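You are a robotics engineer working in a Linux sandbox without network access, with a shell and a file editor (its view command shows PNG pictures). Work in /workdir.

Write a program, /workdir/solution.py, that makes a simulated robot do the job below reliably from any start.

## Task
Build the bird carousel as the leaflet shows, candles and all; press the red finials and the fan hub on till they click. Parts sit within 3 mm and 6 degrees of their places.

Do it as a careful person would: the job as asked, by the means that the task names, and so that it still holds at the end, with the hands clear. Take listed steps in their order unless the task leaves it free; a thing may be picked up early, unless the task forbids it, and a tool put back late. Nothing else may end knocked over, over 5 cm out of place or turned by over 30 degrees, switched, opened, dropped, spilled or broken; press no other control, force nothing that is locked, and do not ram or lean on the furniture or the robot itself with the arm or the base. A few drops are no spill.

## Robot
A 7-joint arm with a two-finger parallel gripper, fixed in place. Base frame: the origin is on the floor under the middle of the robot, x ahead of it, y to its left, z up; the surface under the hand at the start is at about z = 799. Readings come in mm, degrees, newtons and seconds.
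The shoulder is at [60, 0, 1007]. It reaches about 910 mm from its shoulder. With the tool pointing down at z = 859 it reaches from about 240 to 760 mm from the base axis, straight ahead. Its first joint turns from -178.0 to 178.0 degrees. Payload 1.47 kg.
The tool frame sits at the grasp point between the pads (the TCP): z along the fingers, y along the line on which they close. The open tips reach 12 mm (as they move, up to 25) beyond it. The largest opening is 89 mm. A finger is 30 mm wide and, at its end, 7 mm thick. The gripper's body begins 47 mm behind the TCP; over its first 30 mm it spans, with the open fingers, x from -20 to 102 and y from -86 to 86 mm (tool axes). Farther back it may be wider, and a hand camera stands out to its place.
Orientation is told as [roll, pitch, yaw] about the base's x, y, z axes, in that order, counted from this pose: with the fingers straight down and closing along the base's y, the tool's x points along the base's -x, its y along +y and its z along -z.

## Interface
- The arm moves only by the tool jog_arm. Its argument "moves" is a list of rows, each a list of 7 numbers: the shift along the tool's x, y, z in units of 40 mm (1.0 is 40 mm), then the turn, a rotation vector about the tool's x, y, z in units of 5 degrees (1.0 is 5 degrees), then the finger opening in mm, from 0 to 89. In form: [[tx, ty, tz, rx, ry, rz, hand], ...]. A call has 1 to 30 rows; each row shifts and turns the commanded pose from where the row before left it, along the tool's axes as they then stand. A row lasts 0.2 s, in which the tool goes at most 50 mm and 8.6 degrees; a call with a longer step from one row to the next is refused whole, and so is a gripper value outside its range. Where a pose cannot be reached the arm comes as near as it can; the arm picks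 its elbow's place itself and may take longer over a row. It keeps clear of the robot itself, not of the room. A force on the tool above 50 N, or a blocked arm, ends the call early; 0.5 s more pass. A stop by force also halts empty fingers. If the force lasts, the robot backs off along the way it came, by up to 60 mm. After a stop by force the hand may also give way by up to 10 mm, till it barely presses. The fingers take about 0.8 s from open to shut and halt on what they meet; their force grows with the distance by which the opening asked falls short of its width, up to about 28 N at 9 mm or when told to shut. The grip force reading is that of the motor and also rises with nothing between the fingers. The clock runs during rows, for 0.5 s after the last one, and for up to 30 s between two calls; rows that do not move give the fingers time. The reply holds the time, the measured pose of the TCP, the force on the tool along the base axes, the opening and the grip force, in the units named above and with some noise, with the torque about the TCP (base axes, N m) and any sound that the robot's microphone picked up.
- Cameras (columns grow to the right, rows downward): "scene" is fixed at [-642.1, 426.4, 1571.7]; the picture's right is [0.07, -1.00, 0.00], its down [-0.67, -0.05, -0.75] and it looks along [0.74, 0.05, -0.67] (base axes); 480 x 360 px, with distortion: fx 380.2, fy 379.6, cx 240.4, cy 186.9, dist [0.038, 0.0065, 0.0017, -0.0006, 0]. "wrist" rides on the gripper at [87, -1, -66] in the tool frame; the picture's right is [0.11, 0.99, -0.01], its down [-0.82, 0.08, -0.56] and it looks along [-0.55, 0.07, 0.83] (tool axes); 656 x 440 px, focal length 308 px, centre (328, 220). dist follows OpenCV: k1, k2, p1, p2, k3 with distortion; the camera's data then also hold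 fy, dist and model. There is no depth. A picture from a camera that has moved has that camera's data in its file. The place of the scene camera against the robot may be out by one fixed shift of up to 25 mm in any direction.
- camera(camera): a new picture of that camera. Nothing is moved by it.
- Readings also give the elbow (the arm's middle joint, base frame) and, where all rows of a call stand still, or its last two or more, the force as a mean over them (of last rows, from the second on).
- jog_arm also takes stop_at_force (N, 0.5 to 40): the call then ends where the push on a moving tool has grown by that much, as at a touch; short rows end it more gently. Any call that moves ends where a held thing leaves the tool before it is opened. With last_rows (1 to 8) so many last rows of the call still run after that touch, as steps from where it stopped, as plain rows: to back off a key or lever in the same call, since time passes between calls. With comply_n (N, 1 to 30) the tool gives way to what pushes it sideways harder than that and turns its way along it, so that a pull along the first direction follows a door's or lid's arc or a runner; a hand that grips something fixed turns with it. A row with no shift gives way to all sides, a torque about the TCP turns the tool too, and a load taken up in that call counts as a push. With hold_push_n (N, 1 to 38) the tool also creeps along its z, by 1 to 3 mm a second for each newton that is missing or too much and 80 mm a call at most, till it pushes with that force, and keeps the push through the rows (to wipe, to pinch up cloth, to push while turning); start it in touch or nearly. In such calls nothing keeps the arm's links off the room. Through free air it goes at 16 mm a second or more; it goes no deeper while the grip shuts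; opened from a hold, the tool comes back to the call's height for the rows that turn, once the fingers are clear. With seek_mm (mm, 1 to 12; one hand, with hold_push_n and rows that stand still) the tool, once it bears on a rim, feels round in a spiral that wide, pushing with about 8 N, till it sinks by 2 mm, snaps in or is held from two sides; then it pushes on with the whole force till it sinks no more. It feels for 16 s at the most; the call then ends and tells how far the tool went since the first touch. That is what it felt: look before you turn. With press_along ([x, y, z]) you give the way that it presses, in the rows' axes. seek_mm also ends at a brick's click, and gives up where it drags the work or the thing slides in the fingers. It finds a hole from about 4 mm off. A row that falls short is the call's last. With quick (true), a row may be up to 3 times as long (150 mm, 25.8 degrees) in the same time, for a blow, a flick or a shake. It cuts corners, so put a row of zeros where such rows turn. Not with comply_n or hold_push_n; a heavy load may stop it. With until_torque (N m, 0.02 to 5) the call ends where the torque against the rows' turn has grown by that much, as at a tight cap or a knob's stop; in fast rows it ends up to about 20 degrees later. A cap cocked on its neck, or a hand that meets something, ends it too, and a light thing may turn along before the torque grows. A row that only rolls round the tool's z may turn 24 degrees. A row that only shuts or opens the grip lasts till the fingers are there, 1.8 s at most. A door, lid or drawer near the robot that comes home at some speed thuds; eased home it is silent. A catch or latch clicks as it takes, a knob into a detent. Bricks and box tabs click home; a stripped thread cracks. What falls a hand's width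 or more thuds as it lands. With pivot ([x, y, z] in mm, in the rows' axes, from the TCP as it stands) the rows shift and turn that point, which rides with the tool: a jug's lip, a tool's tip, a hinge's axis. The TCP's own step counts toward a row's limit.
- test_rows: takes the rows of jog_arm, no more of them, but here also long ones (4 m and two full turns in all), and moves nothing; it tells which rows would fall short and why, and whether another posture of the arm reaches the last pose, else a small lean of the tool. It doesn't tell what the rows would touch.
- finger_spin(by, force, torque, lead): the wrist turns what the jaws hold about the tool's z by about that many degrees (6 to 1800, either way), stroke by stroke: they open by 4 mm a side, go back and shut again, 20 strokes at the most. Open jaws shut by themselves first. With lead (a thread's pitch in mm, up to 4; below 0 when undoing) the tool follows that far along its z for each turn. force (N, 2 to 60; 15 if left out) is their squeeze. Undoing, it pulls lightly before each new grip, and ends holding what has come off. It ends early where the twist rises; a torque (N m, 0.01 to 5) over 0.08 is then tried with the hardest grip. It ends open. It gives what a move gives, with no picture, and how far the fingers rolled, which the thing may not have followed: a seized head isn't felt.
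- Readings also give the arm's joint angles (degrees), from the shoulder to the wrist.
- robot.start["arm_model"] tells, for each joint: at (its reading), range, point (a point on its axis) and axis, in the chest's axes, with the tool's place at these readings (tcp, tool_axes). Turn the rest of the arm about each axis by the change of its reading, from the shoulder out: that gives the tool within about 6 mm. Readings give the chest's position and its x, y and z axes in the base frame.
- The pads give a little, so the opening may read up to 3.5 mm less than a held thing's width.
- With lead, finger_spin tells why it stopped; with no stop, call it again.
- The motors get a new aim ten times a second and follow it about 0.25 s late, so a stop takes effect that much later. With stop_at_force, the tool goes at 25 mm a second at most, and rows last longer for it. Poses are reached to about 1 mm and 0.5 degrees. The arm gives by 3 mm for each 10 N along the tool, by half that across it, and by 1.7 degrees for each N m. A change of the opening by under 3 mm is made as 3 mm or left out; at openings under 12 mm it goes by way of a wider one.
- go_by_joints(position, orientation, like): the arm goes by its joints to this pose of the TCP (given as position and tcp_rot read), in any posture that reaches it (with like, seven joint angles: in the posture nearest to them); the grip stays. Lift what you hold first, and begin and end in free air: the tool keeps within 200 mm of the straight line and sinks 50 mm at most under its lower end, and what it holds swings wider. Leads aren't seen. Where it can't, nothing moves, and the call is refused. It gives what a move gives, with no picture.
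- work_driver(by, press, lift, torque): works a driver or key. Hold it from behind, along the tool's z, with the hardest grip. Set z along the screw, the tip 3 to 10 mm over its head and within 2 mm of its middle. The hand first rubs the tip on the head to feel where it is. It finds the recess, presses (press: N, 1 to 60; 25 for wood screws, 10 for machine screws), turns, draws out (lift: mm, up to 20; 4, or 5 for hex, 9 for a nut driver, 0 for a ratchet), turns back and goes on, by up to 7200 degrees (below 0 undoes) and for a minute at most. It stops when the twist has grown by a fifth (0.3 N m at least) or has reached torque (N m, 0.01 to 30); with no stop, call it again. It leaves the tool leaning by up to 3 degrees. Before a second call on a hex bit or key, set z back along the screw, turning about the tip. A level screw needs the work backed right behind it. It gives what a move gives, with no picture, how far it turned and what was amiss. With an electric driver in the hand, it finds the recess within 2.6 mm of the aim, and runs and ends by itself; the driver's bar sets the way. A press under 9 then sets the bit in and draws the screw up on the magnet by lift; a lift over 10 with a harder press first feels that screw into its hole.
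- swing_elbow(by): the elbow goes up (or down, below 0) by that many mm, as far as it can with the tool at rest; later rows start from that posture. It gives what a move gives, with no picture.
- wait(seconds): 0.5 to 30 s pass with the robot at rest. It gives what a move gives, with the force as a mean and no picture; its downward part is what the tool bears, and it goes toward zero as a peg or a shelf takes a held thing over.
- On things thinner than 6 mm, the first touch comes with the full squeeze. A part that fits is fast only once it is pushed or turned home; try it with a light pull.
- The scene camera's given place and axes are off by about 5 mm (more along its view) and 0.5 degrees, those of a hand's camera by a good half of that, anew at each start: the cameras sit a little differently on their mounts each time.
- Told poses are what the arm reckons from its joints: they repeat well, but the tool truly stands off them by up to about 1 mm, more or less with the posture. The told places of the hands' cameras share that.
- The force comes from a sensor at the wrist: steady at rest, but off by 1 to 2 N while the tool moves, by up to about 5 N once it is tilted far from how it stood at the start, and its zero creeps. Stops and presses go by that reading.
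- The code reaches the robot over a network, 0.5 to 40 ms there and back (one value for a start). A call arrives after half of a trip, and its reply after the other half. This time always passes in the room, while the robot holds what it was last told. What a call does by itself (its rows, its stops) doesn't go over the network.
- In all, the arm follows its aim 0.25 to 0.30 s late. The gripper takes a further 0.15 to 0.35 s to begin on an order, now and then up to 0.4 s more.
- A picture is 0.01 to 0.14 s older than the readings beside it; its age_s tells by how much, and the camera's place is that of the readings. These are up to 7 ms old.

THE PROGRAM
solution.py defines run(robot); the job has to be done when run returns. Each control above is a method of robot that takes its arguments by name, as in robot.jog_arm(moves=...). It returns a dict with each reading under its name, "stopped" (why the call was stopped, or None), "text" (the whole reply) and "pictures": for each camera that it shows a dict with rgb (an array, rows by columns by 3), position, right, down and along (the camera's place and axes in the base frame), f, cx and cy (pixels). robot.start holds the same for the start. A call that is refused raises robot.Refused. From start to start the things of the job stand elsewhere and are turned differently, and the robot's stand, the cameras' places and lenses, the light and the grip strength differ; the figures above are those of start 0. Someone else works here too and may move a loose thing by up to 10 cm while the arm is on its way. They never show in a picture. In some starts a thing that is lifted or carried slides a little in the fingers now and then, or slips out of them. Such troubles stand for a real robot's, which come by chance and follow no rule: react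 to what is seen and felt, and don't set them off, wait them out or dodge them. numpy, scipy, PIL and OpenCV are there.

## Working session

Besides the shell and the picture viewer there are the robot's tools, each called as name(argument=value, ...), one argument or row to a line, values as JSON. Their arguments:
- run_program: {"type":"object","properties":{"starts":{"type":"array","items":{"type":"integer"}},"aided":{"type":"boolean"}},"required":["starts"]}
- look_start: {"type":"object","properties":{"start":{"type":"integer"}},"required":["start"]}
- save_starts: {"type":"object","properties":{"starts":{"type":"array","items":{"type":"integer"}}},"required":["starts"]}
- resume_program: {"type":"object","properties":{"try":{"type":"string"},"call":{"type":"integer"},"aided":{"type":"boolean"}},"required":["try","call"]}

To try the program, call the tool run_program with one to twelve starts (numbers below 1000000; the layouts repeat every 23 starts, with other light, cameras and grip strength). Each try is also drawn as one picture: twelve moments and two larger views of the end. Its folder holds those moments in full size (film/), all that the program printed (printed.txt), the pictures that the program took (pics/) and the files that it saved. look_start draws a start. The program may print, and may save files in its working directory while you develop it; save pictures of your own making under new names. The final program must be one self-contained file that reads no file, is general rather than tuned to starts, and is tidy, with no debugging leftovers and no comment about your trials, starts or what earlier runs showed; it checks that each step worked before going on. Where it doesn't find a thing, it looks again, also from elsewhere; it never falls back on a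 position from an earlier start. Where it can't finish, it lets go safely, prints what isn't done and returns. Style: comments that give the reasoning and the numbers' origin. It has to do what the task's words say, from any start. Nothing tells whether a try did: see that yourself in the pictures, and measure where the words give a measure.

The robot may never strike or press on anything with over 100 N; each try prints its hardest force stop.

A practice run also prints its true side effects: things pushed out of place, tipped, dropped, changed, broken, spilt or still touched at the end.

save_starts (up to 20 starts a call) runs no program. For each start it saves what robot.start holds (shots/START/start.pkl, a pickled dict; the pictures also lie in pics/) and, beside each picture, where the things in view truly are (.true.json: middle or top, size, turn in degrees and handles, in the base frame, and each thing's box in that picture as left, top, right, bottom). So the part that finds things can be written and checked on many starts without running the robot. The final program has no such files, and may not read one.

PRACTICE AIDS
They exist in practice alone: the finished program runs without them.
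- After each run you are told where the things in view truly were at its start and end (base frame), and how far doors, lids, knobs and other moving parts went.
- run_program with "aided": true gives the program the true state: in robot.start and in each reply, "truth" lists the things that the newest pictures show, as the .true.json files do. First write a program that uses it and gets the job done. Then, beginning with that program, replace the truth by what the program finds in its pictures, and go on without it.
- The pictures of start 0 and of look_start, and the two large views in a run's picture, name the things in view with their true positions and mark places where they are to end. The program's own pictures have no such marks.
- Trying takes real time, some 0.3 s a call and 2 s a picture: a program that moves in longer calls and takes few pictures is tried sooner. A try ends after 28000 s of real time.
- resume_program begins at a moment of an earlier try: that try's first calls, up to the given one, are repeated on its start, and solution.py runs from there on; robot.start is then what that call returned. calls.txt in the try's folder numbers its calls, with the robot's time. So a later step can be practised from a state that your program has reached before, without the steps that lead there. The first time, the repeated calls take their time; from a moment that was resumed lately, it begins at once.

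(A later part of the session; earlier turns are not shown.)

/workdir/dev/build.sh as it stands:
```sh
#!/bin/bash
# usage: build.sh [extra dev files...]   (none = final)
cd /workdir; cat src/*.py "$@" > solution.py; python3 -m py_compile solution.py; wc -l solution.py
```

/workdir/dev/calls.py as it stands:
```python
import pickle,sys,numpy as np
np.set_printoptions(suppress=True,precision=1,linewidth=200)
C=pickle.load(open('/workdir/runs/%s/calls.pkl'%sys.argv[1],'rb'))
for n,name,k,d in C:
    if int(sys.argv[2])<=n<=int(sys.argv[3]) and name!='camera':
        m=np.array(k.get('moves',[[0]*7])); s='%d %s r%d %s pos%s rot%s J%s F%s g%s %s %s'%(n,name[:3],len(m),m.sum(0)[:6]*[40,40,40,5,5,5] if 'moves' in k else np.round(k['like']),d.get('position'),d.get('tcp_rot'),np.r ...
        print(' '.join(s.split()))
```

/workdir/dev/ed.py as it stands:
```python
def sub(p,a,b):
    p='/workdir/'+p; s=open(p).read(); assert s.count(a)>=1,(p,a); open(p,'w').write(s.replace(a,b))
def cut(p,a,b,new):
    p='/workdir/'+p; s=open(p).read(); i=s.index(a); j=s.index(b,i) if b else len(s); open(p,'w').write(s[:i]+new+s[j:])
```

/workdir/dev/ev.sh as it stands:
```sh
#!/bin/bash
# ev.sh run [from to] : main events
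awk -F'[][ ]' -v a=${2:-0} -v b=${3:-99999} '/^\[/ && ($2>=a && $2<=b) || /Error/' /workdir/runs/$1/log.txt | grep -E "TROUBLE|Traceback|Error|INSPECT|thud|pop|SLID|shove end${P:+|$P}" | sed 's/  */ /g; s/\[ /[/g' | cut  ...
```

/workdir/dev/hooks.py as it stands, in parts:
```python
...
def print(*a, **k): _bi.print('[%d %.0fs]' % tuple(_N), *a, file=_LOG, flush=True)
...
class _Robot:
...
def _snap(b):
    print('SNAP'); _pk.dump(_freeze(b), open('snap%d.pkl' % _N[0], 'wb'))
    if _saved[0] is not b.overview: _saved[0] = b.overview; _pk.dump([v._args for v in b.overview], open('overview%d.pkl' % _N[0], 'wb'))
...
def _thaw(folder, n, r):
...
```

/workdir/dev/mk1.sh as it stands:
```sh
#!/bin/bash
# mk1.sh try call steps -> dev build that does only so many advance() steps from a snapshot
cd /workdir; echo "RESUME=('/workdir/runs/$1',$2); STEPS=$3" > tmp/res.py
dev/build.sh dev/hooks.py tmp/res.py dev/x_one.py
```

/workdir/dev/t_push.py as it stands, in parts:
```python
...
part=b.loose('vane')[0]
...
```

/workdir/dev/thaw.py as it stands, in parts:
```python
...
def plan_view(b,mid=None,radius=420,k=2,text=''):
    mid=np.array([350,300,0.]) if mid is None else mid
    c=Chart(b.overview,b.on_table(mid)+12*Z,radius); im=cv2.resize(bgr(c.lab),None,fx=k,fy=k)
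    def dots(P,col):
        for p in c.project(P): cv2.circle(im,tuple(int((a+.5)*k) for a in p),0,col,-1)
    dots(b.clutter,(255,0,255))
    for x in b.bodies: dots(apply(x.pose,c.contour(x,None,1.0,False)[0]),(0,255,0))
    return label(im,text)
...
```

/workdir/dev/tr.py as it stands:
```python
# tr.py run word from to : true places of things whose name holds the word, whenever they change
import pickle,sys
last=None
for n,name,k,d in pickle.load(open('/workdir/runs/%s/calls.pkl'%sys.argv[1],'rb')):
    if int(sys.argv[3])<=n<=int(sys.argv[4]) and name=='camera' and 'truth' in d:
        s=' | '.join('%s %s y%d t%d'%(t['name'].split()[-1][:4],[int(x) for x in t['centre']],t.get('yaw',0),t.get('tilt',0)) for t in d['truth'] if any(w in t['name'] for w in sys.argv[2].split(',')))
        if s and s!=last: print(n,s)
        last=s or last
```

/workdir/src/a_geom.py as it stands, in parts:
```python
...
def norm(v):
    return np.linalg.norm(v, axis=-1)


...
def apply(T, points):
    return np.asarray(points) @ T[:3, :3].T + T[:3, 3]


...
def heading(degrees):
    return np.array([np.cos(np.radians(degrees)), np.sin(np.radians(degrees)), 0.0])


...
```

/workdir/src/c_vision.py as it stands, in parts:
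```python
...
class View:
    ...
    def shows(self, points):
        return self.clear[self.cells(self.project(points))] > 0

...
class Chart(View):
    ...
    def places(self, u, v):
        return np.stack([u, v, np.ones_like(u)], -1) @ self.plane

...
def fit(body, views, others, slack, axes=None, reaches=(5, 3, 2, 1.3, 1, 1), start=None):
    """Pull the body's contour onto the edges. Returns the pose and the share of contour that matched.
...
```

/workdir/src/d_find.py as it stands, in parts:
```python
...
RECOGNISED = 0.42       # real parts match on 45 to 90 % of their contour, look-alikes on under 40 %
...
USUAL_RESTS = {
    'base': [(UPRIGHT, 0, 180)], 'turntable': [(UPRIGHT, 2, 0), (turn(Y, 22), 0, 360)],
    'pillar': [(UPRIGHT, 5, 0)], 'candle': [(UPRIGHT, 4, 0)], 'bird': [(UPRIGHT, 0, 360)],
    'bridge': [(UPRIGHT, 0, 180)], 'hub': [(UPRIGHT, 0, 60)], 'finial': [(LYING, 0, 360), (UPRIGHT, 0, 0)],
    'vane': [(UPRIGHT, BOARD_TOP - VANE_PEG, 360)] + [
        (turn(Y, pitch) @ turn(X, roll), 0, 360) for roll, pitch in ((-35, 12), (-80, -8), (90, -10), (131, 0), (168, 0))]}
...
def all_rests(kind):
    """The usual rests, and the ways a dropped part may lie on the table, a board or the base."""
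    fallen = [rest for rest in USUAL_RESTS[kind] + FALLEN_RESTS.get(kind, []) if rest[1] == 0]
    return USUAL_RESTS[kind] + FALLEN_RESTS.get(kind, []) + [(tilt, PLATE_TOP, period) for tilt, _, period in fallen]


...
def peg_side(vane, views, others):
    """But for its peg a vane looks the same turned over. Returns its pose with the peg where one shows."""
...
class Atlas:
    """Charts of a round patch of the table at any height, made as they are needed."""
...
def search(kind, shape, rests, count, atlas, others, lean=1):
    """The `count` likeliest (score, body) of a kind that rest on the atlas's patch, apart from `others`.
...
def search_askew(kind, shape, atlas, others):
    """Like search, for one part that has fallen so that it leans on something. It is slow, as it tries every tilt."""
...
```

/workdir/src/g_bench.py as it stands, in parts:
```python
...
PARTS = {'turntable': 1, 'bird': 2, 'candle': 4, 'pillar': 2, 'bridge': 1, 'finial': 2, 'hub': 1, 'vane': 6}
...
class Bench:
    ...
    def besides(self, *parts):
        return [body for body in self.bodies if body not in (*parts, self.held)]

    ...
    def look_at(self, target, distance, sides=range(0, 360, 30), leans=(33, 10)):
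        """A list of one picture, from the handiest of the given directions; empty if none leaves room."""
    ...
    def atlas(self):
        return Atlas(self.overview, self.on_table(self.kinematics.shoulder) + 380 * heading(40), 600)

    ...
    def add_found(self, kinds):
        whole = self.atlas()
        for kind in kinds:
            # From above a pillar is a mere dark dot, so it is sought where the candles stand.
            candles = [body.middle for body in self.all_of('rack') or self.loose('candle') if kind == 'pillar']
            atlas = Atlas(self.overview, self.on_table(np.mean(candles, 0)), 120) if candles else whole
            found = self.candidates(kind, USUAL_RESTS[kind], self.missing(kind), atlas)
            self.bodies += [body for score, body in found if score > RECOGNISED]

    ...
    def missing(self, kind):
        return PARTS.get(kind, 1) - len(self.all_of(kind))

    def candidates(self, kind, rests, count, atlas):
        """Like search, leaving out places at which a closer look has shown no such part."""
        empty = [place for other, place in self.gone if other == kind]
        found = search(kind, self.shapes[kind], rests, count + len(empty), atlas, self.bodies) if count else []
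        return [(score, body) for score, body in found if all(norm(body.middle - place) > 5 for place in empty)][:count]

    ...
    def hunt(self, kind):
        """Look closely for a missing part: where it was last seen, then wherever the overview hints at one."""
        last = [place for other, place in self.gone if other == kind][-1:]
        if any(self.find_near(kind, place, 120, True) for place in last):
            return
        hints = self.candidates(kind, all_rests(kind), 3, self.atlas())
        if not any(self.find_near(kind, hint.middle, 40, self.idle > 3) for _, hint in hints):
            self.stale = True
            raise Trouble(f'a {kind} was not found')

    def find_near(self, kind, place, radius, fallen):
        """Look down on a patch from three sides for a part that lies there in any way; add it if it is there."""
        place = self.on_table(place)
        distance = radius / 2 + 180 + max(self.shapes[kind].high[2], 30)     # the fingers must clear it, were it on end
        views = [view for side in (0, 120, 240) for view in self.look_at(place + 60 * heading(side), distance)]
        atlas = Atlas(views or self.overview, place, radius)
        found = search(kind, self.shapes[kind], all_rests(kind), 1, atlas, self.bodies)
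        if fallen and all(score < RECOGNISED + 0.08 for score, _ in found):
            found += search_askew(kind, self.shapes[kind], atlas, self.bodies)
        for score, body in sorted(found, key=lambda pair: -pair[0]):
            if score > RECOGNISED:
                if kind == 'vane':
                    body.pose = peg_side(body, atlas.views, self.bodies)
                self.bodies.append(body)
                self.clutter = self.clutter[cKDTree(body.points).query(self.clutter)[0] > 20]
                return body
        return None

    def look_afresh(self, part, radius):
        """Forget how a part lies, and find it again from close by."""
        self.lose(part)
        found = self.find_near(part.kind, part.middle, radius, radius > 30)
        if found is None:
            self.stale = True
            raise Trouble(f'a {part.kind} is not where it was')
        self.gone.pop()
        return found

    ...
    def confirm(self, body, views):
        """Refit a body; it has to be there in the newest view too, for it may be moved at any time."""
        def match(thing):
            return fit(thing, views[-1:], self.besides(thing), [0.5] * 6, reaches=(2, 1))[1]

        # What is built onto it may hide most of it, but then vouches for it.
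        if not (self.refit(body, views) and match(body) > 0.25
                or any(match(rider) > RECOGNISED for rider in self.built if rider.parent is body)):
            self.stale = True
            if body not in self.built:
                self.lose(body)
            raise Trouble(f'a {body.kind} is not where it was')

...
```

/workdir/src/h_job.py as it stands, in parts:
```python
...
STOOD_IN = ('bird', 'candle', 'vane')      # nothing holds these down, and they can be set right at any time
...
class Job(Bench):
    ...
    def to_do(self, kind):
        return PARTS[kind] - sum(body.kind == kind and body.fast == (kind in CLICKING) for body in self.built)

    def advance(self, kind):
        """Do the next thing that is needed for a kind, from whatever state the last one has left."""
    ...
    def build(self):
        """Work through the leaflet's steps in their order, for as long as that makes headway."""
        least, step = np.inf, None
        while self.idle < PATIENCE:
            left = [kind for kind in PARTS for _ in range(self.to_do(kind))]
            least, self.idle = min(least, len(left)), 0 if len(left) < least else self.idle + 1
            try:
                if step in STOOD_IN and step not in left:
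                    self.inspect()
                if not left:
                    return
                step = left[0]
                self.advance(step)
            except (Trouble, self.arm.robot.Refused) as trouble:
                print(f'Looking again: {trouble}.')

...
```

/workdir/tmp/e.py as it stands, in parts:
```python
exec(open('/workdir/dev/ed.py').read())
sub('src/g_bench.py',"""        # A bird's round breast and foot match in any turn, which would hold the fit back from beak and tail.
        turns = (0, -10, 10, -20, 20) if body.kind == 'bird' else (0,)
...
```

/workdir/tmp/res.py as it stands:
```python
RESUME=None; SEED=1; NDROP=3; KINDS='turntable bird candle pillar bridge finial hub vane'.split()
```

View /workdir/tmp/m.png

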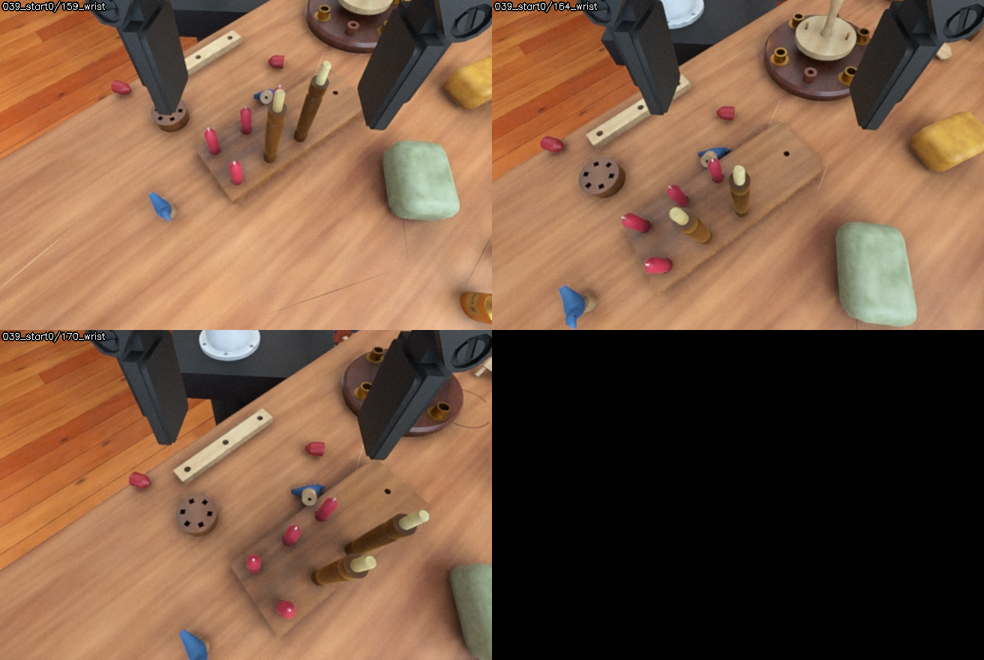

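```bash
cd /workdir && sed -n '/^def peg_side/,/^def find_base/p' src/d_find.py; grep -n "RECOGNISED =" src/*.py; W=170 P="PLAN [0-9]|TEXT|REFUSED|search bird r(600|40)" dev/ev.sh 039_start0 145 190; python3 dev/calls.py 039_start0 154 158 | cut -c1-220
```

```text
def peg_side(vane, views, others):
    """But for its peg a vane looks the same turned over. Returns its pose with the peg where one shows."""
    stem, peg, blade = SOLIDS['vane']
    scale = vane.shape.scale
    others, peg = others + [Body('vane', Shape([stem, blade], scale), vane.pose)], Shape([peg], scale)
    over = vane.pose @ about(STEM * scale, turn(X, 180))
    here, there = (fit(Body('vane', peg, T), views, others, (0.7, 0.7, 0.7, 2, 2, 2), reaches=(3, 2, 1))[1]
                   for T in (vane.pose, over))
    return over if there > max(here, RECOGNISED) else vane.pose


def overlap(a, b):
    """Whether two bodies claim the same room."""
    if norm(a.middle - b.middle) > a.shape.radius + b.shape.radius:
        return False
    return np.mean(cKDTree(b.points).query(a.points, distance_upper_bound=5)[0] < 5) > 0.4


class Atlas:
    """Charts of a round patch of the table at any height, made as they are needed."""

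    def __init__(self, views, middle, radius):
        self.views, self.middle, self.radius, self.charts = views, middle, radius, {}

    def at(self, z):
        level = 6 * round((z - self.middle[2]) / 6)
        if level not in self.charts:
            self.charts[level] = Chart(self.views, self.middle + level * Z, self.radius + 130)
        return self.charts[level]


def search(kind, shape, rests, count, atlas, others, lean=1):
    """The `count` likeliest (score, body) of a kind that rest on the atlas's patch, apart from `others`.

    Every rest and turn is tried at every spot of a chart; the best spots are then tried in the
    pictures themselves, and the best of those are fitted, free to `lean` by so many degrees and mm.
    """
    lean = 10 if kind == 'vane' else lean       # a vane may lean on its board
    middle, flat = atlas.middle, atlas.at(atlas.middle[2])
    patch = norm(flat.places(*np.indices(flat.size)) - middle) < atlas.radius
    guesses, maps = [], []
    for tilt, lift, period in rests:
        body = Body(kind, shape, set_down(shape, tilt, middle + lift * Z))
        chart = atlas.at(np.median(apply(body.pose, flat.contour(body, creases=False)[0])[:, 2]))
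        width = min(shape.high[:2] - shape.low[:2]) / 3
        colour = chart.agreement(COLOURS[kind], width) * patch
        if shape.high[2] * tilt[2, 2] > 8 * width:      # a rod on end shows little from above
            colour *= atlas.at(body.middle[2]).agreement(COLOURS[kind], width)
        for yaw in np.linspace(0, period, 1 + int(np.radians(period) * max(shape.radius, 25) / 7), endpoint=False):
            guesses.append(body.moved(about(middle, turn(Z, yaw)) @ body.pose))
            maps.append(np.uint8(chart.scan(guesses[-1]) * colour * 255))
    maps, spots, offsets = np.array(maps), [], lattice(5, 1.6)
    for u, v in peaks(maps.max(0) / 255, 4 + int(min(shape.radius, 30) / 5), 12 + 3 * count):
        place = flat.places(u, v)
        views, trials = nearest_views(atlas.views, place, 4), []
        for k in np.argsort(255 - maps[:, v, u])[:3 * len(rests)]:
            body = guesses[k].moved(shift(place - middle) @ guesses[k].pose)
            scores = sweep(body, views, offsets)
            trials.append((scores.max(), body.moved(shift(offsets[scores.argmax()]) @ body.pose)))
            if trials[0][0] < 0.35:
                break
        spots.append((sorted(trials, key=lambda trial: -trial[0])[:len(rests)], views))
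    fitted, found = [], []
    for trials, views in sorted(spots, key=lambda spot: -spot[0][0][0])[:2 * count + 3]:
        for _, body in trials:
            T, match = fit(body, views, others, (5, 5, lean, lean, lean, 15), reaches=(4, 3, 2, 1.5, 1))
            fitted.append((match * np.sqrt(colour_share(body.moved(T), views, others)), body.moved(T)))
    for score, body in sorted(fitted, key=lambda pair: -pair[0]):
        if not any(overlap(body, other) for other in others + [other for _, other in found]):
            found.append((score, body))
    return found[:count]


def search_askew(kind, shape, atlas, others):
    """Like search, for one part that has fallen so that it leans on something. It is slow, as it tries every tilt."""
    step = {'turntable': 10, 'pillar': 10}.get(kind, 22)
    tilts = [turn(Y, tilt) @ turn(Z, yaw) for tilt in range(step // 2, 180, step)
             for yaw in np.arange(0, {'bird': 360, 'vane': 360, 'bridge': 180}.get(kind, 1), step / heading(tilt)[1])]
    # It may bear on the table, a board or the base, the cups, the turntable's disc or, if a vane, the fan.
    lifts = [0, PLATE_TOP, SOCKET_TOP, PLATE_TOP + (COLLAR_TOP + HUB_TOP if kind == 'vane' else DISC_TOP)]
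    found = []
    for lift, k in itertools.product(lifts, range(0, len(tilts), 12)):
        rests = [(tilt, lift * shape.scale, 360) for tilt in tilts[k:k + 12]]
        found += search(kind, shape, rests, 1, atlas, others, lean=10)
    # Among so many guesses, chance matches come out better by about this much.
    return [(score - 0.08, body) for score, body in sorted(found, key=lambda pair: -pair[0])[:1]]


def find_table_edge(views, inland, outside):
    """A frame on the table's edge between two places, with its x pointing onto the table."""
    best = (0, None)
    distances, along = np.arange(90, norm(inland - outside), 2.0), np.arange(-450, 451, 20)
    for yaw in bearing(inland - outside) + np.arange(-30, 30.1, 0.5):
        T = shift(inland) @ turn(Z, yaw)
        lines = apply(T, along[:, None] * Y - distances[:, None, None] * X)
        hits, count = 0, 20
        for view in views:
            cells = view.cells(view.project(lines))
            direction = round(bearing(view.back[:3, :3] @ T[:3, 0]) / 22.5) % 8
            hits += np.sum(view.ridges[direction][cells] * view.clear[cells], 1)
            count += view.clear[cells].sum(1)
        if max(hits / count) > best[0]:
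            best = max(hits / count), T @ shift(-distances[np.argmax(hits / count)] * X)
    return best[1]


def bare_table(view, colour):
    """Which pixels show bare table: wide, smooth regions of the table's colour, in light or in shade."""
    lab = cv2.GaussianBlur(view.lab, (0, 0), 1.2)
    shade = (lab[..., 0] + 16) / (colour[0] + 16)
    tint = (lab[..., 1] + 1j * lab[..., 2]) / (colour[1] + 1j * colour[2]) / shade
    leeway = np.where(view.light[..., 0] > 0.93, 1.7, 1)       # overexposed red bends the colour
    unlike = np.maximum(abs(np.angle(tint, deg=True)) / 12, abs(abs(tint) - 1) / 0.35) / leeway
    slope = np.hypot(*(norm(cv2.Sobel(lab, -1, k, 1 - k, scale=1 / 8)) for k in (1, 0)))
    smooth = cv2.erode(np.uint8((unlike < np.where(shade > 1.03, 1.8, 1)) & (shade > 0.5) & (slope < 1.8)), np.ones((3, 3)))
    # Narrow necks are cut first, or the table would leak onto the top of a block of the same colour.
    core = cv2.erode(smooth, np.ones((9, 9)))
    _, regions, stats, _ = cv2.connectedComponentsWithStats(core, connectivity=4)
    return cv2.dilate(core * (stats[regions, cv2.CC_STAT_AREA] > 1600), np.ones((19, 19))) * smooth * view.clear > 0


def find_clutter(views, edge, known):
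    """Points round whatever else stands on the table: the room that no sight of bare table passes through."""
    cell, top = 5, 280          # the leaflet's stand, the tallest thing about, is 250 mm high
    ground = apply(edge, np.arange(15, 750, cell)[:, None, None] * X + np.arange(-750, 750, cell)[:, None] * Y)
    colour = np.median(np.vstack([view.lab[view.cells(view.project(ground))][view.shows(ground)] for view in views]), 0)
    votes = []
    for view in views:
        telling = view.clear.copy()
        for body in known:
            view.paint(telling, apply(body.pose, body.shape.corners), 0)
        view.paint(telling, apply(edge, [(8, -2000, 0), (8, 2000, 0), (-2000, 0, 0)]), 0)
        # A sight of table outweighs three of something unknown; known things and the floor count a
        # little against clutter, and the shadows beside them not at all.
        votes.append(np.where(bare_table(view, colour), -3.2, cv2.erode(telling, np.ones((17, 17))))
                     - 0.6 * (view.clear > telling))
    solid = np.zeros((*ground.shape[:2], top // cell), bool)
    standing = np.ones(ground.shape[:2], bool)
    for k in range(1, top // cell):
        total = sum(vote[view.cells(view.project(ground[standing] + k * cell * Z))] for view, vote in zip(views, votes))
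        standing[standing] = total >= (0 if k > 1 else 0.5)
        solid[..., k] = ndimage.binary_opening(standing, np.ones((2, 2)))
    # Grain and stains give low specks; real things reach 20 mm somewhere.
    solid = ndimage.binary_propagation(solid & (np.arange(top // cell) * cell >= 20), mask=solid)
    i, j, k = np.nonzero(solid & ~ndimage.binary_erosion(solid))
    return ground[i, j] + np.outer(k * cell, Z)
src/d_find.py:7:RECOGNISED = 0.42       # real parts match on 45 to 90 % of their contour, look-alikes on under 40 %
[145 202s] search bird r600 6.9s ['0.32 [-222. 292. 835.] t0', '0.26 [-242. 279. 817.] t0', '0.26 [-237. 340. 825.] t90', '0.21 [-205. 431. 835.] t0']
[151 238s] REFUSED go_by_joints it found no way there; nothing moved
[152 238s] REFUSED go_by_joints it found no way there; nothing moved
[153 238s] REFUSED go_by_joints it found no way there; nothing moved
[154 238s] REFUSED go_by_joints it found no way there; nothing moved
[156 240s] REFUSED go_by_joints it found no way there; nothing moved
[157 242s] TEXT jog_arm out of reach, approached as far as the arm can: row 3 (row 3: the arm would meet the robot's body; short by 11.0 mm and 1.0 degrees)
[158 243s] TEXT jog_arm out of reach, approached as far as the arm can: row 1 (row 1: the arm would meet the robot's body; short by 11.0 mm and 1.0 degrees)
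[158 243s] TROUBLE the arm fell short of a pose
[175 263s] search bird r600 7.3s ['0.32 [-222. 292. 835.] t0', '0.26 [-242. 279. 817.] t0', '0.26 [-237. 340. 825.] t90', '0.21 [-205. 431. 835.] t0']
[179 296s] REFUSED go_by_joints it found no way there; nothing moved
[180 296s] REFUSED go_by_joints it found no way there; nothing moved
[183 298s] REFUSED go_by_joints it found no way there; nothing moved
[184 298s] REFUSED go_by_joints it found no way there; nothing moved
[185 301s] TEXT jog_arm out of reach, approached as far as the arm can: row 4 (row 4: the arm would meet the robot's body; short by 12.0 mm and 2.0 degrees)
[186 302s] TEXT jog_arm out of reach, approached as far as the arm can: row 1 (row 1: the arm would meet the robot's body; short by 12.0 mm and 2.0 degrees)
[186 302s] TROUBLE the arm fell short of a poseAttributeError: 'NoneType' object has no attribute 'rint'

The above exception was the direct cause of the following exception:

Traceback (most recent call last):
  File "/workdir/dev/calls.py", line 6, in <module>
    m=np.array(k.get('moves',[[0]*7])); s='%d %s r%d %s pos%s rot%s J%s F%s g%s %s %s'%(n,name[:3],len(m),m.sum(0)[:6]*[40,40,40,5,5,5] if 'moves' in k else np.round(k['like']),d.get('position'),d.get('tcp_rot'),np.round(d.get('joint angles')),d.get('ft_force'),d.get('finger_gap'),d.get('heard',''),str(d.get('stopped') or '')[:60])
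                                                                                                                                                                                                                    ~~~~~~~~^^^^^^^^^^^^^^^^^^^^^^^
TypeError: loop of ufunc does not support argument 0 of type NoneType which has no callable rint method
```

```bash
cd /workdir && sed -i "s/ and name!='camera':/ and name not in ('camera','refused'):/" dev/calls.py; for s in 12 7 8; do echo "== $s"; W=120 P="INJECT|WILL|ASIDE.*open|press touch" dev/ev.sh 039_start$s | grep -v "INSPECT \[\]\|SLID\|thud\|injected" | sed 's/grasp.*//' | uniq -f2 | head -30; done; grep "seated bird" runs/039_start12/log.txt | sed 's/  */ /g' | awk '{print $1, $NF}' | tr '\n' ' '
```

```text
== 12
[1 0s] WILL DROP ['vane', 'hub', 'turntable']
[63 95s] INJECT turntable [169.23 300.82 92.4 ]
[131 205s] PLAN 0.0s ASIDE 
[131 205s] PLAN 1.6s ASIDE 
[162 274s] PLAN 0.2s ASIDE 
[162 274s] PLAN 1.9s ASIDE 
[547 878s] INJECT hub [185.27 393.5 231.78]
[624 987s] TROUBLE stopped in row 5: the held thing left the tool; the commanded pose is now the measured one
[663 1035s] PLAN 2.7s ASIDE 
[663 1035s] PLAN 0.9s ASIDE 
[663 1035s] PLAN 0.6s ASIDE 
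[663 1035s] PLAN 1.1s ASIDE 
[663 1035s] TROUBLE the hand cannot get at a hub
[759 1193s] PLAN 0.0s ASIDE 
[759 1193s] PLAN 2.9s ASIDE 
[772 1244s] INJECT vane [73.86 507.68 141.65]
[1057 1641s] INSPECT ['bird', 'bird']
[1063 1657s] TROUBLE a bird did not stay in its place
[1082 1680s] PLAN 2.3s ASIDE 
[1082 1680s] PLAN 3.0s ASIDE 
[1082 1680s] PLAN 2.5s ASIDE 
[1082 1680s] PLAN 4.3s ASIDE 
[1082 1680s] PLAN 2.1s ASIDE 
[1082 1680s] PLAN 4.0s ASIDE 
[1082 1680s] PLAN 3.8s ASIDE 
[1082 1680s] PLAN 3.6s ASIDE 
[1082 1680s] TROUBLE the hand cannot get at a bird
[1109 1737s] PLAN 2.3s ASIDE 
[1109 1737s] PLAN 2.9s ASIDE 
[1109 1737s] PLAN 2.3s ASIDE 
== 7
[1 0s] WILL DROP ['hub', 'candle', 'bridge']
[77 111s] PLAN 0.2s ASIDE 
[77 111s] PLAN 1.7s ASIDE 
[134 237s] PLAN 0.1s ASIDE 
[134 237s] PLAN 1.8s ASIDE 
[251 438s] INJECT candle [453.77 168.55 84.55]
[368 586s] PLAN 0.1s ASIDE 
[368 586s] PLAN 1.3s ASIDE 
[512 819s] INJECT bridge [461.84 84.99 93.72]
[610 961s] press touch [0.27 0.81 -0.27]
[662 1032s] press touch [0.26 -0.17 -0.63]
[687 1065s] INJECT hub [348.42 140.92 163.72]
[820 1232s] TROUBLE a hub did not find its hole
[842 1269s] PLAN 0.3s ASIDE 
[842 1269s] PLAN 3.2s ASIDE 
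[1195 1767s] PLAN 0.2s ASIDE 
[1195 1767s] PLAN 0.6s ASIDE 
[1195 1767s] PLAN 0.3s ASIDE 
[1195 1767s] PLAN 0.6s ASIDE 
[1195 1767s] PLAN 0.3s ASIDE 
[1195 1767s] PLAN 0.2s ASIDE 
[1195 1767s] PLAN 1.5s ASIDE 
[1195 1767s] PLAN 0.3s ASIDE 
[1195 1767s] PLAN 0.5s ASIDE 
[1195 1767s] PLAN 0.4s ASIDE 
[1204 1811s] shove end [4.53 -18.18 0.7 ] [-0.6 -0.1 1.5]
== 8
[1 0s] WILL DROP ['turntable', 'bird', 'bridge']
[77 108s] INJECT turntable [488.53 284.12 58.16]
[132 180s] PLAN 0.3s ASIDE 
[132 180s] PLAN 1.3s ASIDE 
[145 232s] INJECT bird [707.08 59.94 63.49]
[188 283s] PLAN 0.2s ASIDE 
[188 283s] PLAN 1.1s ASIDE 
[197 330s] TROUBLE the fingers did not close on a bird as they should
[198 333s] PLAN 0.4s ASIDE 
[198 333s] PLAN 1.5s ASIDE 
[237 384s] PLAN 0.0s ASIDE 
[237 384s] PLAN 1.4s ASIDE 
[293 498s] PLAN 0.0s ASIDE 
[293 498s] PLAN 1.3s ASIDE 
[549 897s] INJECT bridge [319.65 166.34 118.23]
[655 1046s] press touch [1.31 0.72 -1.07]
[734 1147s] press touch [0.01 0.5 0.62]
[758 1172s] PLAN 0.8s ASIDE 
[758 1172s] PLAN 2.7s ASIDE 
[1089 1646s] PLAN 0.2s ASIDE 
[1089 1646s] PLAN 0.4s ASIDE 
[1089 1646s] PLAN 0.5s ASIDE 
[1089 1646s] PLAN 0.2s ASIDE 
[1089 1646s] PLAN 0.5s ASIDE 
[1089 1646s] PLAN 0.2s ASIDE 
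[1089 1646s] PLAN 0.5s ASIDE 
[1089 1646s] PLAN 0.2s ASIDE 
[1089 1646s] PLAN 0.6s ASIDE 
[1089 1646s] PLAN 0.3s ASIDE 
[1089 1646s] PLAN 1.3s ASIDE 
[220 -0.21] [248 -1.46] [266 0.25] [266 -3.13] [391 -0.45] [391 -2.58] [1057 16.06] [1057 -4.89] [1058 15.53] [1058 ] [1058 15.75] [1063 15.03] [1082 -0.81] 
```

```bash
cd /workdir && W=150 P="search hub|took|held hub|lower hub (0|17) |match hub" dev/ev.sh 039_start7 687 900 | head -24; python3 dev/tr.py 039_start7 hub 680 900 | head -12; echo; W=150 P="search hub|took|held hub|lower hub (0|17) |match hub" dev/ev.sh 039_start12 547 760 | head -20;  python3 dev/tr.py 039_start12 hub 540 760 | head
```

```text
[688 1067s] TEXT jog_arm heard: thud
[689 1068s] TROUBLE injected drop
[716 1096s] search hub r600 1.2s ['0.46 [346. 142. 816.] t0', '0.32 [-200. 376. 816.] t0']
[722 1106s] match hub m 0.46 d [-0.05 0.1 -0.14] r [0.03 0.01 0.02] -> [346.44 142.19 807.4 ] z[0. 0. 1.] yaw 51.8
[724 1112s] took hub gap 44.9 width 44.8 off [-0.58 0.38 0.83]
[726 1114s] held hub m 0.42 gap 44.9 foot [-0.28 -0.01 0.01] r [0.02 0.01 0. ] 
[733 1124s] held hub m 0.42 gap 44.9 foot [-0.02 -0.02 0.02] r [0.01 -0.01 0.01] 
[737 1131s] lower hub 0 [0. 0.] before [-0.08 0.34 14.45] after [0.79 0.76 11.65] entry 11.5 True
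[739 1132s] held hub m 0.42 gap 44.9 foot [-0. 0.05 -0.02] r [0.01 -0.01 -0.01] 
[774 1174s] held hub m 0.41 gap 44.9 foot [0.02 -0.05 -0.11] r [0.01 0.12 0. ] 
[805 1213s] held hub m 0.41 gap 44.9 foot [-0.1 0.01 -0.08] r [0. -0.02 0.01] 
[819 1231s] lower hub 17 [1.62 -1.18] before [1.13 -1.09 14.37] after [1.73 -0.9 11.57] entry 11.5 True
[820 1232s] TROUBLE a hub did not find its hole
[842 1269s] search hub r60 0.8s ['0.84 [600. -61. 816.] t180']
[848 1288s] match hub m 0.85 d [-0.01 -0.04 0.01] r [0.01 -0.03 0.01] -> [599.76 -60.09 824.43] z[0. -0. -1.] yaw 14.3
[850 1293s] took hub gap 43.9 width 44.8 off [-0.42 0.98 0.37]
[852 1295s] held hub m 0.89 gap 43.9 foot [-0.08 -0.07 0.2 ] r [-0. 0.21 0.01] 
[876 1327s] search hub r60 0.9s ['0.78 [599. -60. 829.] t90']
[882 1336s] match hub m 0.78 d [-0.19 -0.09 -0.07] r [0.08 -0.11 -0.01] -> [600.42 -68.22 829.57] z[-0.21 0.98 0. ] yaw -168.1
[889 1343s] match hub m 0.77 d [-0.08 -0. -0.2 ] r [0.02 -0.09 -0.02] -> [600.88 -68.13 829.43] z[-0.22 0.98 0. ] yaw -167.8
[891 1348s] took hub gap 43.9 width 44.8 off [0.35 0.19 -0.36]
[893 1350s] held hub m 0.85 gap 43.9 foot [-0.14 -0.2 -0.33] r [0.09 0.53 -0.26] 

[548 880s] TEXT jog_arm heard: thud
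[549 882s] TROUBLE injected drop
[578 910s] search hub r600 1.2s ['0.22 [-221. 367. 802.] t0', '0.15 [-185. 339. 802.] t0']
[588 925s] search hub r120 1.7s ['0.29 [266. 305. 836.] t90']
[588 925s] search hub r120 2.2s ['0.34 [135. 504. 819.] t56']
[588 925s] search hub r120 2.4s ['0.33 [160. 389. 827.] t78']
[588 925s] search hub r120 2.6s ['0.30 [155. 411. 854.] t80']
[588 925s] search hub r120 2.7s ['0.32 [269. 349. 861.] t97']
[588 925s] search hub r600 5.6s ['0.72 [185. 640. 818.] t90', '0.33 [756. 622. 817.] t90', '0.31 [-218. 382. 817.] t90', '0.28 [-217. 393. 835.] t90']
[600 955s] search hub r40 0.9s ['0.70 [185. 640. 817.] t90']
[607 965s] match hub m 0.47 d [-0.03 -0.01 -0.11] r [-0.03 -0.03 0.03] -> [178.01 647.09 816.75] z[0.71 -0.7 0.01] yaw 44.1
[614 973s] match hub m 0.46 d [0.03 0.19 -0.16] r [0. 0.02 -0.01] -> [178.34 647.4 816.63] z[0.71 -0.7 0.01] yaw 44.8
[621 980s] match hub m 0.49 d [0.06 0.09 -0.15] r [-0.02 -0.02 0.01] -> [178.12 647.51 816.59] z[0.71 -0.7 0.01] yaw 44.8
[623 986s] took hub gap 48.8 width 49.2 off [0.21 0.47 0.04]
[624 987s] TROUBLE stopped in row 5: the held thing left the tool; the commanded pose is now the measured one
[652 1019s] search hub r600 1.4s ['0.25 [-235. 359. 801.] t0', '0.21 [-183. 340. 802.] t0', '0.16 [789. 623. 802.] t0']
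[663 1035s] search hub r120 1.1s ['0.73 [194. 649. 817.] t90']
[663 1035s] TROUBLE the hand cannot get at a hub
[702 1114s] match hub m 0.83 d [-0.07 0.03 -0.08] r [-0.54 0.49 -0.03] -> [201.35 643.09 816.97] z[-0.72 0.7 -0.01] yaw -128.8
[704 1120s] took hub gap 49.1 width 49.2 off [-0.44 0.69 -0.29]
```

```bash
cd /workdir && grep -n "Atlas(" src/*.py dev/*.py | cut -c1-170; python3 - <<'E'
exec(open('dev/ed.py').read())
sub('src/d_find.py','''    """Charts of a round patch of the table at any height, made as they are needed."""

    def __init__(self, views, middle, radius):
        self.views, self.middle, self.radius, self.charts = views, middle, radius, {}
''','''    """Charts of a round patch of the table at any height, made as they are needed."""

    def __init__(self, views, middle, radius, edge=None):
        self.views, self.middle, self.radius, self.edge, self.charts = views, middle, radius, edge, {}

    def covers(self, places):
        """Which places lie in the patch, and not beyond the table's edge if that is known."""
        return (norm(places - self.middle) < self.radius) & (self.edge is None or apply(inv(self.edge), places)[..., 0] > -10)
''')
sub('src/d_find.py',"patch = norm(flat.places(*np.indices(flat.size)) - middle) < atlas.radius","patch = atlas.covers(flat.places(*np.indices(flat.size)))")
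sub('src/g_bench.py',"+ 380 * heading(40), 600)","+ 380 * heading(40), 600, self.edge)")
sub('src/g_bench.py','''            found = self.candidates(kind, USUAL_RESTS[kind], self.missing(kind), atlas)
''','''            rests = all_rests(kind) if self.last_seen(kind) else USUAL_RESTS[kind]
            found = self.candidates(kind, rests, self.missing(kind), atlas)
''')
sub('src/g_bench.py','''        empty = [place for other, place in self.gone if other == kind]
''','''        empty = self.last_seen(kind)
''')
sub('src/g_bench.py','''    def candidates(self, kind''','''    def last_seen(self, kind):
        return [place for other, place in self.gone if other == kind]

    def candidates(self, kind''')
sub('src/g_bench.py','''        last = [place for other, place in self.gone if other == kind][-1:]
        if any(self.find_near(kind, place, 120, True) for place in last):
''','''        if any(self.find_near(kind, place, 120, True) for place in self.last_seen(kind)[-1:]):
''')
cut('src/g_bench.py','''        views = [view for side in (0, 120, 240)''','''    def look_afresh''','''        sides = 40 * self.idle + np.array([0, 120, 240])       # not the same three each time
        views = [view for side in sides for view in self.look_at(place + 60 * heading(side), distance)]
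        atlas = Atlas(views or self.overview, place, radius, self.edge)
        found = search(kind, self.shapes[kind], all_rests(kind), 1, atlas, self.bodies)
        if fallen and all(score < RECOGNISED + 0.08 for score, _ in found):
            # Among so many guesses, chance matches come out better by up to 0.08; but the longer
            # nothing else turns up, the likelier it is that the best of them is the part.
            doubt = max(0.08 - 0.015 * max(self.idle - 2, 0), 0)
            found += [(score - doubt, body) for score, body in search_askew(kind, self.shapes[kind], atlas, self.bodies)]
        score, body = max(found, key=lambda pair: pair[0], default=(0, None))
        if score <= RECOGNISED:
            return self.find_near(kind, body.middle, 40, fallen) if score > 0.2 and radius > 40 else None
        if kind == 'vane':
            body.pose = peg_side(body, atlas.views, self.bodies)
        self.bodies.append(body)
        self.clutter = self.clutter[cKDTree(body.points).query(self.clutter)[0] > 20]
        return body

''')
sub('src/d_find.py','''    # Among so many guesses, chance matches come out better by about this much.
    return [(score - 0.08, body) for score, body in sorted(found, key=lambda pair: -pair[0])[:1]]''','''    return sorted(found, key=lambda pair: -pair[0])[:1]''')
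sub('src/g_bench.py','''        """Refit a body; it has to be there in the newest view too, for it may be moved at any time."""
        def match(thing):
            return fit(thing, views[-1:], self.besides(thing), [0.5] * 6, reaches=(2, 1))[1]
''','''        """Refit a body; it has to be there in the newest view of its place too, for it may be moved at any time."""
        def match(thing):
            showing = [view for view in views if view.shows(thing.points).mean() > 0.3] or views
            return fit(thing, showing[-1:], self.besides(thing), [0.5] * 6, reaches=(2, 1))[1]
''')
sub('src/h_job.py','''            least, self.idle = min(least, len(left)), 0 if len(left) < least else self.idle + 1
            try:
                if step in STOOD_IN and step not in left:
''','''            after_mishap = len(left) < least and self.idle > 1      # a dropped part may have jogged others
            least, self.idle = min(least, len(left)), 0 if len(left) < least else self.idle + 1
            try:
                if after_mishap or step in STOOD_IN and step not in left:
''')
E
grep -n "def shows" -A6 src/c_vision.py
```

```text
src/g_bench.py:154:        return Atlas(self.overview, self.on_table(self.kinematics.shoulder) + 380 * heading(40), 600)
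src/g_bench.py:198:        near = Atlas(atlas.views, self.on_table(self.base.middle), 130)
src/g_bench.py:213:            atlas = Atlas(self.overview, self.on_table(np.mean(candles, 0)), 120) if candles else whole
src/g_bench.py:268:        atlas = Atlas(views or self.overview, place, radius)
dev/t_find.py:9:    mid=np.array([330,290,T[2,3]]); A=Atlas(views,mid,500)
dev/t_find.py:15:            m=np.mean([b.pose[:3,3] for b in others if b.kind==('vane' if k=='board' else 'candle') and b.pose[2,2]>.99],0); m[2]=mid[2]; a=Atlas(views,m
61:    def shows(self, points):
62-        return self.clear[self.cells(self.project(points))] > 0
63-
64-    def grain(self, point):
65-        """Millimetres per pixel at a point."""
66-        return max(apply(self.back, point)[2], 50) / self.focal
67-
```

```bash
cd /workdir && ls runs/039_start0 | grep snap | sort -V | head -5 | tr '\n' ' '; cat > dev/x_one.py <<'E'
def run(robot):
    r=_Robot(robot); b=_thaw(*RESUME,r); left=lambda:sum(b.to_do(k) for k in PARTS); n0=left()
    try:
        for _ in range(STEPS):
            if left()<n0: break
            try: b.advance([k for k in PARTS if b.to_do(k)][0])
            except Trouble: pass
            b.idle+=1
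    except Exception: print(_tb.format_exc()); _bi.print('CRASH')
    _bi.print('left',n0,left())
    _pk.dump(r.calls,open('calls.pkl','wb')); _pk.dump(_IMS,open('ims.pkl','wb')); _pk.dump(_HELD,open('held.pkl','wb')); _snap(b)
E
dev/mk1.sh 039_start0 103 16
```

```text
snap61.pkl snap88.pkl snap103.pkl snap131.pkl snap158.pkl 2277 solution.py
```

resume_program(
  try="039_start0",
  call=103,
  aided=true,
)

```text
start 0: the program ran to its end; ended at 315 s after 77 calls; force stops 0; side effects: none; picture: runs/040_start0/film.png
truly, at the start (base frame, mm): carousel turntable middle [662.0, 262.0, 869.0], turned 67.0 degrees; little blue bird middle [595.0, 49.0, 817.0], turned 48.0 degrees; little blue bird middle [497.0, -47.0, 817.0], turned -32.0 degrees; turned pillar middle [495.0, 187.0, 863.0], turned -178.0 degrees; turned pillar middle [525.0, 154.0, 863.0], turned -35.0 degrees; bridge bar middle [371.0, 41.0, 804.0], turned -43.0 degrees; fan vane middle [22.0, 454.0, 819.0], turned 138.0 degrees; fan vane middle [67.0, 504.0, 819.0], turned 138.0 degrees; fan vane middle [112.0, 554.0, 819.0], turned 138.0 degrees; fan vane middle [77.0, 362.0, 814.0], turned 0.0 degrees; fan vane middle [146.0, 434.0, 819.0], turned -42.0 degrees; fan vane middle [223.0, 432.0, 805.0], turned 61.0 degrees; little red candle middle [462.0, 158.0, 830.0], turned -119.0 degrees; little red candle middle [492.0, 124.0, 830.0], turned 21.0 degrees; little red candle middle [521.0, 91.0, 830.0], turned 58.0 degrees; little red candle middle [555.0, 120.0, 830.0], turned 87.0 degrees
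truly, at the end (base frame, mm): carousel turntable middle [257.0, 277.0, 887.0], turned 159.0 degrees; little blue bird middle [267.0, 302.0, 857.0], turned 162.0 degrees; little blue bird middle [433.0, 146.0, 810.0], turned 94.0 degrees; turned pillar middle [495.0, 187.0, 863.0], turned -178.0 degrees; turned pillar middle [525.0, 154.0, 863.0], turned -35.0 degrees; bridge bar middle [371.0, 41.0, 804.0], turned -43.0 degrees; fan vane middle [22.0, 454.0, 819.0], turned 138.0 degrees; fan vane middle [67.0, 504.0, 819.0], turned 138.0 degrees; fan vane middle [112.0, 554.0, 819.0], turned 138.0 degrees; fan vane middle [77.0, 362.0, 814.0], turned 0.0 degrees; fan vane middle [146.0, 434.0, 819.0], turned -42.0 degrees; fan vane middle [223.0, 432.0, 805.0], turned 61.0 degrees; little red candle middle [462.0, 158.0, 830.0], turned -119.0 degrees; little red candle middle [492.0, 124.0, 830.0], turned 21.0 degrees; little red candle middle [521.0, 91.0, 830.0], turned 58.0 degrees; little red candle middle [555.0, 120.0, 830.0], turned 87.0 degrees
left 18 17
```

```bash
cd /workdir && W=150 P="search bird r(120|40|60)|took" dev/ev.sh 040_start0 | awk '/TROUBLE|took/ || /\[.0\.[4-9]/'; ls runs/040_start0 | grep snap | tr '\n' ' '; dev/mk1.sh 040_start0 180 16
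```

```text
[144 206s] search bird r120 2.3s ['0.40 [433. 146. 810.] t132']
[157 248s] search bird r40 1.7s ['0.53 [433. 146. 810.] t132']
[157 248s] search bird r40 1.7s ['0.52 [433. 146. 810.] t132']
[165 292s] took bird gap 15.6 width 15.7 off [-0.2 0.46 0.21]
snap103.pkl snap130.pkl snap157.pkl snap180.pkl 2277 solution.py
```

resume_program(
  try="040_start0",
  call=180,
  aided=true,
)

```text
start 0: the program ran to its end; ended at 771 s after 233 calls; force stops 0; side effects: none; picture: runs/041_start0/film.png
truly, at the start (base frame, mm): carousel turntable middle [662.0, 262.0, 869.0], turned 67.0 degrees; little blue bird middle [595.0, 49.0, 817.0], turned 48.0 degrees; little blue bird middle [497.0, -47.0, 817.0], turned -32.0 degrees; turned pillar middle [495.0, 187.0, 863.0], turned -178.0 degrees; turned pillar middle [525.0, 154.0, 863.0], turned -35.0 degrees; bridge bar middle [371.0, 41.0, 804.0], turned -43.0 degrees; fan vane middle [22.0, 454.0, 819.0], turned 138.0 degrees; fan vane middle [67.0, 504.0, 819.0], turned 138.0 degrees; fan vane middle [112.0, 554.0, 819.0], turned 138.0 degrees; fan vane middle [77.0, 362.0, 814.0], turned 0.0 degrees; fan vane middle [146.0, 434.0, 819.0], turned -42.0 degrees; fan vane middle [223.0, 432.0, 805.0], turned 61.0 degrees; little red candle middle [462.0, 158.0, 830.0], turned -119.0 degrees; little red candle middle [492.0, 124.0, 830.0], turned 21.0 degrees; little red candle middle [521.0, 91.0, 830.0], turned 58.0 degrees; little red candle middle [555.0, 120.0, 830.0], turned 87.0 degrees
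truly, at the end (base frame, mm): carousel turntable middle [257.0, 277.0, 887.0], turned 159.0 degrees; little blue bird middle [267.0, 302.0, 857.0], turned 162.0 degrees; little blue bird middle [433.0, 146.0, 810.0], turned 94.0 degrees; turned pillar middle [495.0, 187.0, 863.0], turned -178.0 degrees; turned pillar middle [525.0, 154.0, 863.0], turned -35.0 degrees; bridge bar middle [371.0, 41.0, 804.0], turned -43.0 degrees; fan vane middle [22.0, 454.0, 819.0], turned 138.0 degrees; fan vane middle [67.0, 504.0, 819.0], turned 138.0 degrees; fan vane middle [112.0, 554.0, 819.0], turned 138.0 degrees; fan vane middle [77.0, 362.0, 814.0], turned 0.0 degrees; fan vane middle [146.0, 434.0, 819.0], turned -42.0 degrees; fan vane middle [223.0, 432.0, 805.0], turned 61.0 degrees; little red candle middle [462.0, 158.0, 830.0], turned -119.0 degrees; little red candle middle [492.0, 124.0, 830.0], turned 21.0 degrees; little red candle middle [521.0, 91.0, 830.0], turned 58.0 degrees; little red candle middle [555.0, 120.0, 830.0], turned 87.0 degrees
left 17 17
```

```bash
cd /workdir && W=150 P="took|SNAP" dev/ev.sh 041_start0 | head -14; ls runs/041_start0 | grep snap | sort -V| tr '\n' ' '; cat dev/t_push.py dev/common.py
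```

```text
[180 315s] SNAP
[180 315s] TROUBLE the hand cannot get at a bird
[180 315s] SNAP
[208 374s] SNAP
[208 374s] TROUBLE the hand cannot get at a bird
[208 374s] SNAP
[239 433s] SNAP
[239 433s] TROUBLE the hand cannot get at a bird
[239 433s] SNAP
[269 489s] SNAP
[269 489s] TROUBLE the hand cannot get at a bird
[269 489s] SNAP
[297 545s] SNAP
[297 545s] TROUBLE the hand cannot get at a bird
snap180.pkl snap208.pkl snap239.pkl snap269.pkl snap297.pkl snap325.pkl snap355.pkl snap384.pkl snap413.pkl exec(open('/workdir/dev/thaw.py').read())
b=thaw('024_start8',780)
part=b.loose('vane')[0]
others, points = cKDTree(b.room(part).points), part.points[::4]
inland=lambda way: apply(inv(b.edge), points + way)[:, 0].min()
crowding=lambda way: sum(np.mean(1 / (others.query(points + t * way)[0] + 2) ** 2) for t in (0.15, 0.4, 0.7, 1))
ways = [length * heading(a) for length in (20, 40) for a in ROUND]
print(inland(0), others.query(part.points)[0].min())
for way in sorted((way for way in ways if inland(way) > min(20, inland(0))), key=crowding)[:10]:
    lane=frame(Z, way, b.on_table(part.middle)); x, y, z = apply(inv(lane), part.points).T
    rear = x[(np.abs(y) < 4) & (z > 4)].min(initial=0)
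    R=Room(np.vstack([b.planner(part).room.points - t * way for t in (0, 0.4, 0.8, 1.2)]),b.table); R2=Room(part.points,-1e9)
    best=max((min(R.spare(T,0),R2.spare(T,0)),back,side,yaw,lean) for back in (12,16,20) for side in (0,-4,4,-7,7) for yaw in (0,90,180,270) for lean in (0,-15,15,-30,30) for T in [lane @ shift((rear - back, side, 2 + abs(lean) / 8)) @ turn(Z, yaw) @ turn(X, lean)@frame(-Z, X, tip_reach(0) * Z)])
    T=shift(way)@part.pose
    print('%.0f %.0f'%(norm(way),bearing(way)),'rear %.0f'%rear,np.array(best),bool(b.visit_to_push(part,way)),bool(b.plan_from(part,T,[Place(T)])))
import os
os.environ.setdefault('OMP_NUM_THREADS','1'); os.environ.setdefault('OPENBLAS_NUM_THREADS','1')
import sys,json,pickle,glob,time
for _f in sorted(glob.glob('/workdir/src/*.py')): exec(compile(open(_f).read(),_f,'exec'))
np.set_printoptions(suppress=True,precision=2,linewidth=160)
R0=np.diag([-1.,1,-1])
def toolpose(r): return pose(Rotation.from_euler('xyz',r['tcp_rot'],degrees=True).as_matrix()@R0,r['position'])
def grid(ims,cols,out):
    H=max(i.shape[0] for i in ims);W=max(i.shape[1] for i in ims)
    ims=[np.dstack([i]*3) if i.ndim==2 else i for i in ims]
    ims=[np.pad(np.clip(i,0,255).astype(np.uint8),((0,H-i.shape[0]),(0,W-i.shape[1]),(0,0))) for i in ims]
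    while len(ims)%cols: ims.append(ims[0]*0)
    cv2.imwrite(out,np.vstack([np.hstack(ims[i:i+cols]) for i in range(0,len(ims),cols)]))
def bgr(lab): return np.clip(cv2.cvtColor(lab.astype(np.float32),cv2.COLOR_Lab2BGR)*255,0,255).astype(np.uint8)
def label(im,t,at=(3,14)):
    cv2.putText(im,t,at,0,0.45,(0,0,0),3); cv2.putText(im,t,at,0,0.45,(255,255,255),1); return im
def overlay(view,bodies,others=(),size=400,text='',pad=12):
    U=[view.project(apply(b.pose,view.contour(b,[o for o in others if o is not b])[0])) for b in bodies]
    uv=np.vstack(U)
    if len(uv)<2: uv=np.array([[0,0],[656,440.]])
    c=(uv.min(0)+uv.max(0))/2; h=np.ptp(uv,axis=0).max()/2+pad; k=size/2/h
    M=-np.array([[k,0,size/2-k*c[0]],[0,k,size/2-k*c[1]]]); M[:,2]+=size
    im=cv2.warpAffine(bgr(view.lab),M,(size,size),flags=cv2.INTER_CUBIC)
    for i,u in enumerate(U):
        for p in u@M[:,:2].T+M[:,2]: cv2.circle(im,tuple(int(round(a*16)) for a in p),8,[(0,255,0),(255,255,0),(255,0,255),(0,255,255)][i%4],-1,cv2.LINE_AA,4)
    return label(im,text)
def start_truth(s):
    th={}
    for c in ('scene','wrist'):
        for t in json.load(open(f'/workdir/shots/{s%23}/pics/000_{c}.true.json'))['things']: th[(t['name'],tuple(t['centre']))]=t
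    return list(th.values())
KIND={'carousel turntable':'turntable','little blue bird':'bird','turned pillar':'pillar','bridge bar':'bridge','fan vane':'vane','little red candle':'candle','red finial':'finial','fan hub':'hub','carousel base':'base'}
def survey(s):
    log=pickle.load(open(sorted(glob.glob(f'/workdir/runs/0[01]?_start{s}/survey.pkl'))[-1],'rb'))
    views=[View(l['pic'],toolpose(l['read']),89) for l in log]
    th={}
    for l in log:
        tr=l['truth'] or []
        if isinstance(tr,dict): tr=tr.get('things',[])
        for t in tr: th[(t['name'],tuple(np.round(np.array(t.get('centre',t.get('top',[0,0,0])))/8)))]=t
    return views,list(th.values())
```

```bash
cd /workdir && sed -i "s/^b=thaw('024_start8',780)/b=thaw(sys.argv[1],int(sys.argv[2]))/; s/part=b.loose('vane')\[0\]/part=b.loose(sys.argv[3])[0]/; s/\[:10\]:/[:16]:/" dev/t_push.py && cat >> dev/t_push.py <<'E'
cv2.imwrite('/workdir/tmp/m.png',plan_view(b,part.middle,150,3))
E
python3 dev/t_push.py 041_start0 208 bird
```

```text
138.562603107568 0.8677448793414593
40 -135 rear -12 [ -0.94  20.    -7.   180.   -30.  ] False False
40 -120 rear -9 [ -0.91  16.    -4.   270.   -15.  ] False False
40 -105 rear -10 [ -0.86  12.    -4.   180.   -15.  ] False False
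40 -150 rear -16 [ -0.99  20.     0.   180.   -30.  ] False False
40 -90 rear -12 [ -0.83  16.    -7.   270.   -30.  ] False False
20 -135 rear -12 [ -0.94  20.    -7.   180.   -30.  ] False False
40 -165 rear -18 [ -1.  16.   0. 180.  30.] False False
20 -150 rear -16 [ -0.99  20.     0.   180.   -30.  ] False False
20 -120 rear -9 [ -0.94  12.    -7.   180.   -30.  ] False False
40 -75 rear -15 [ -0.71  12.    -7.   180.   -30.  ] False False
20 -165 rear -18 [ -1.  16.   0. 180.  30.] False False
20 -105 rear -10 [ -0.86  12.    -4.   180.   -15.  ] False False
20 180 rear -18 [ -0.9  12.    4.  180.   15. ] False False
20 -90 rear -12 [ -0.86  16.    -7.   270.   -30.  ] False False
40 165 rear -19 [ -0.86  12.     7.   270.   -15.  ] False False
40 150 rear -18 [  0.03  12.     7.   180.    30.  ] False False
```

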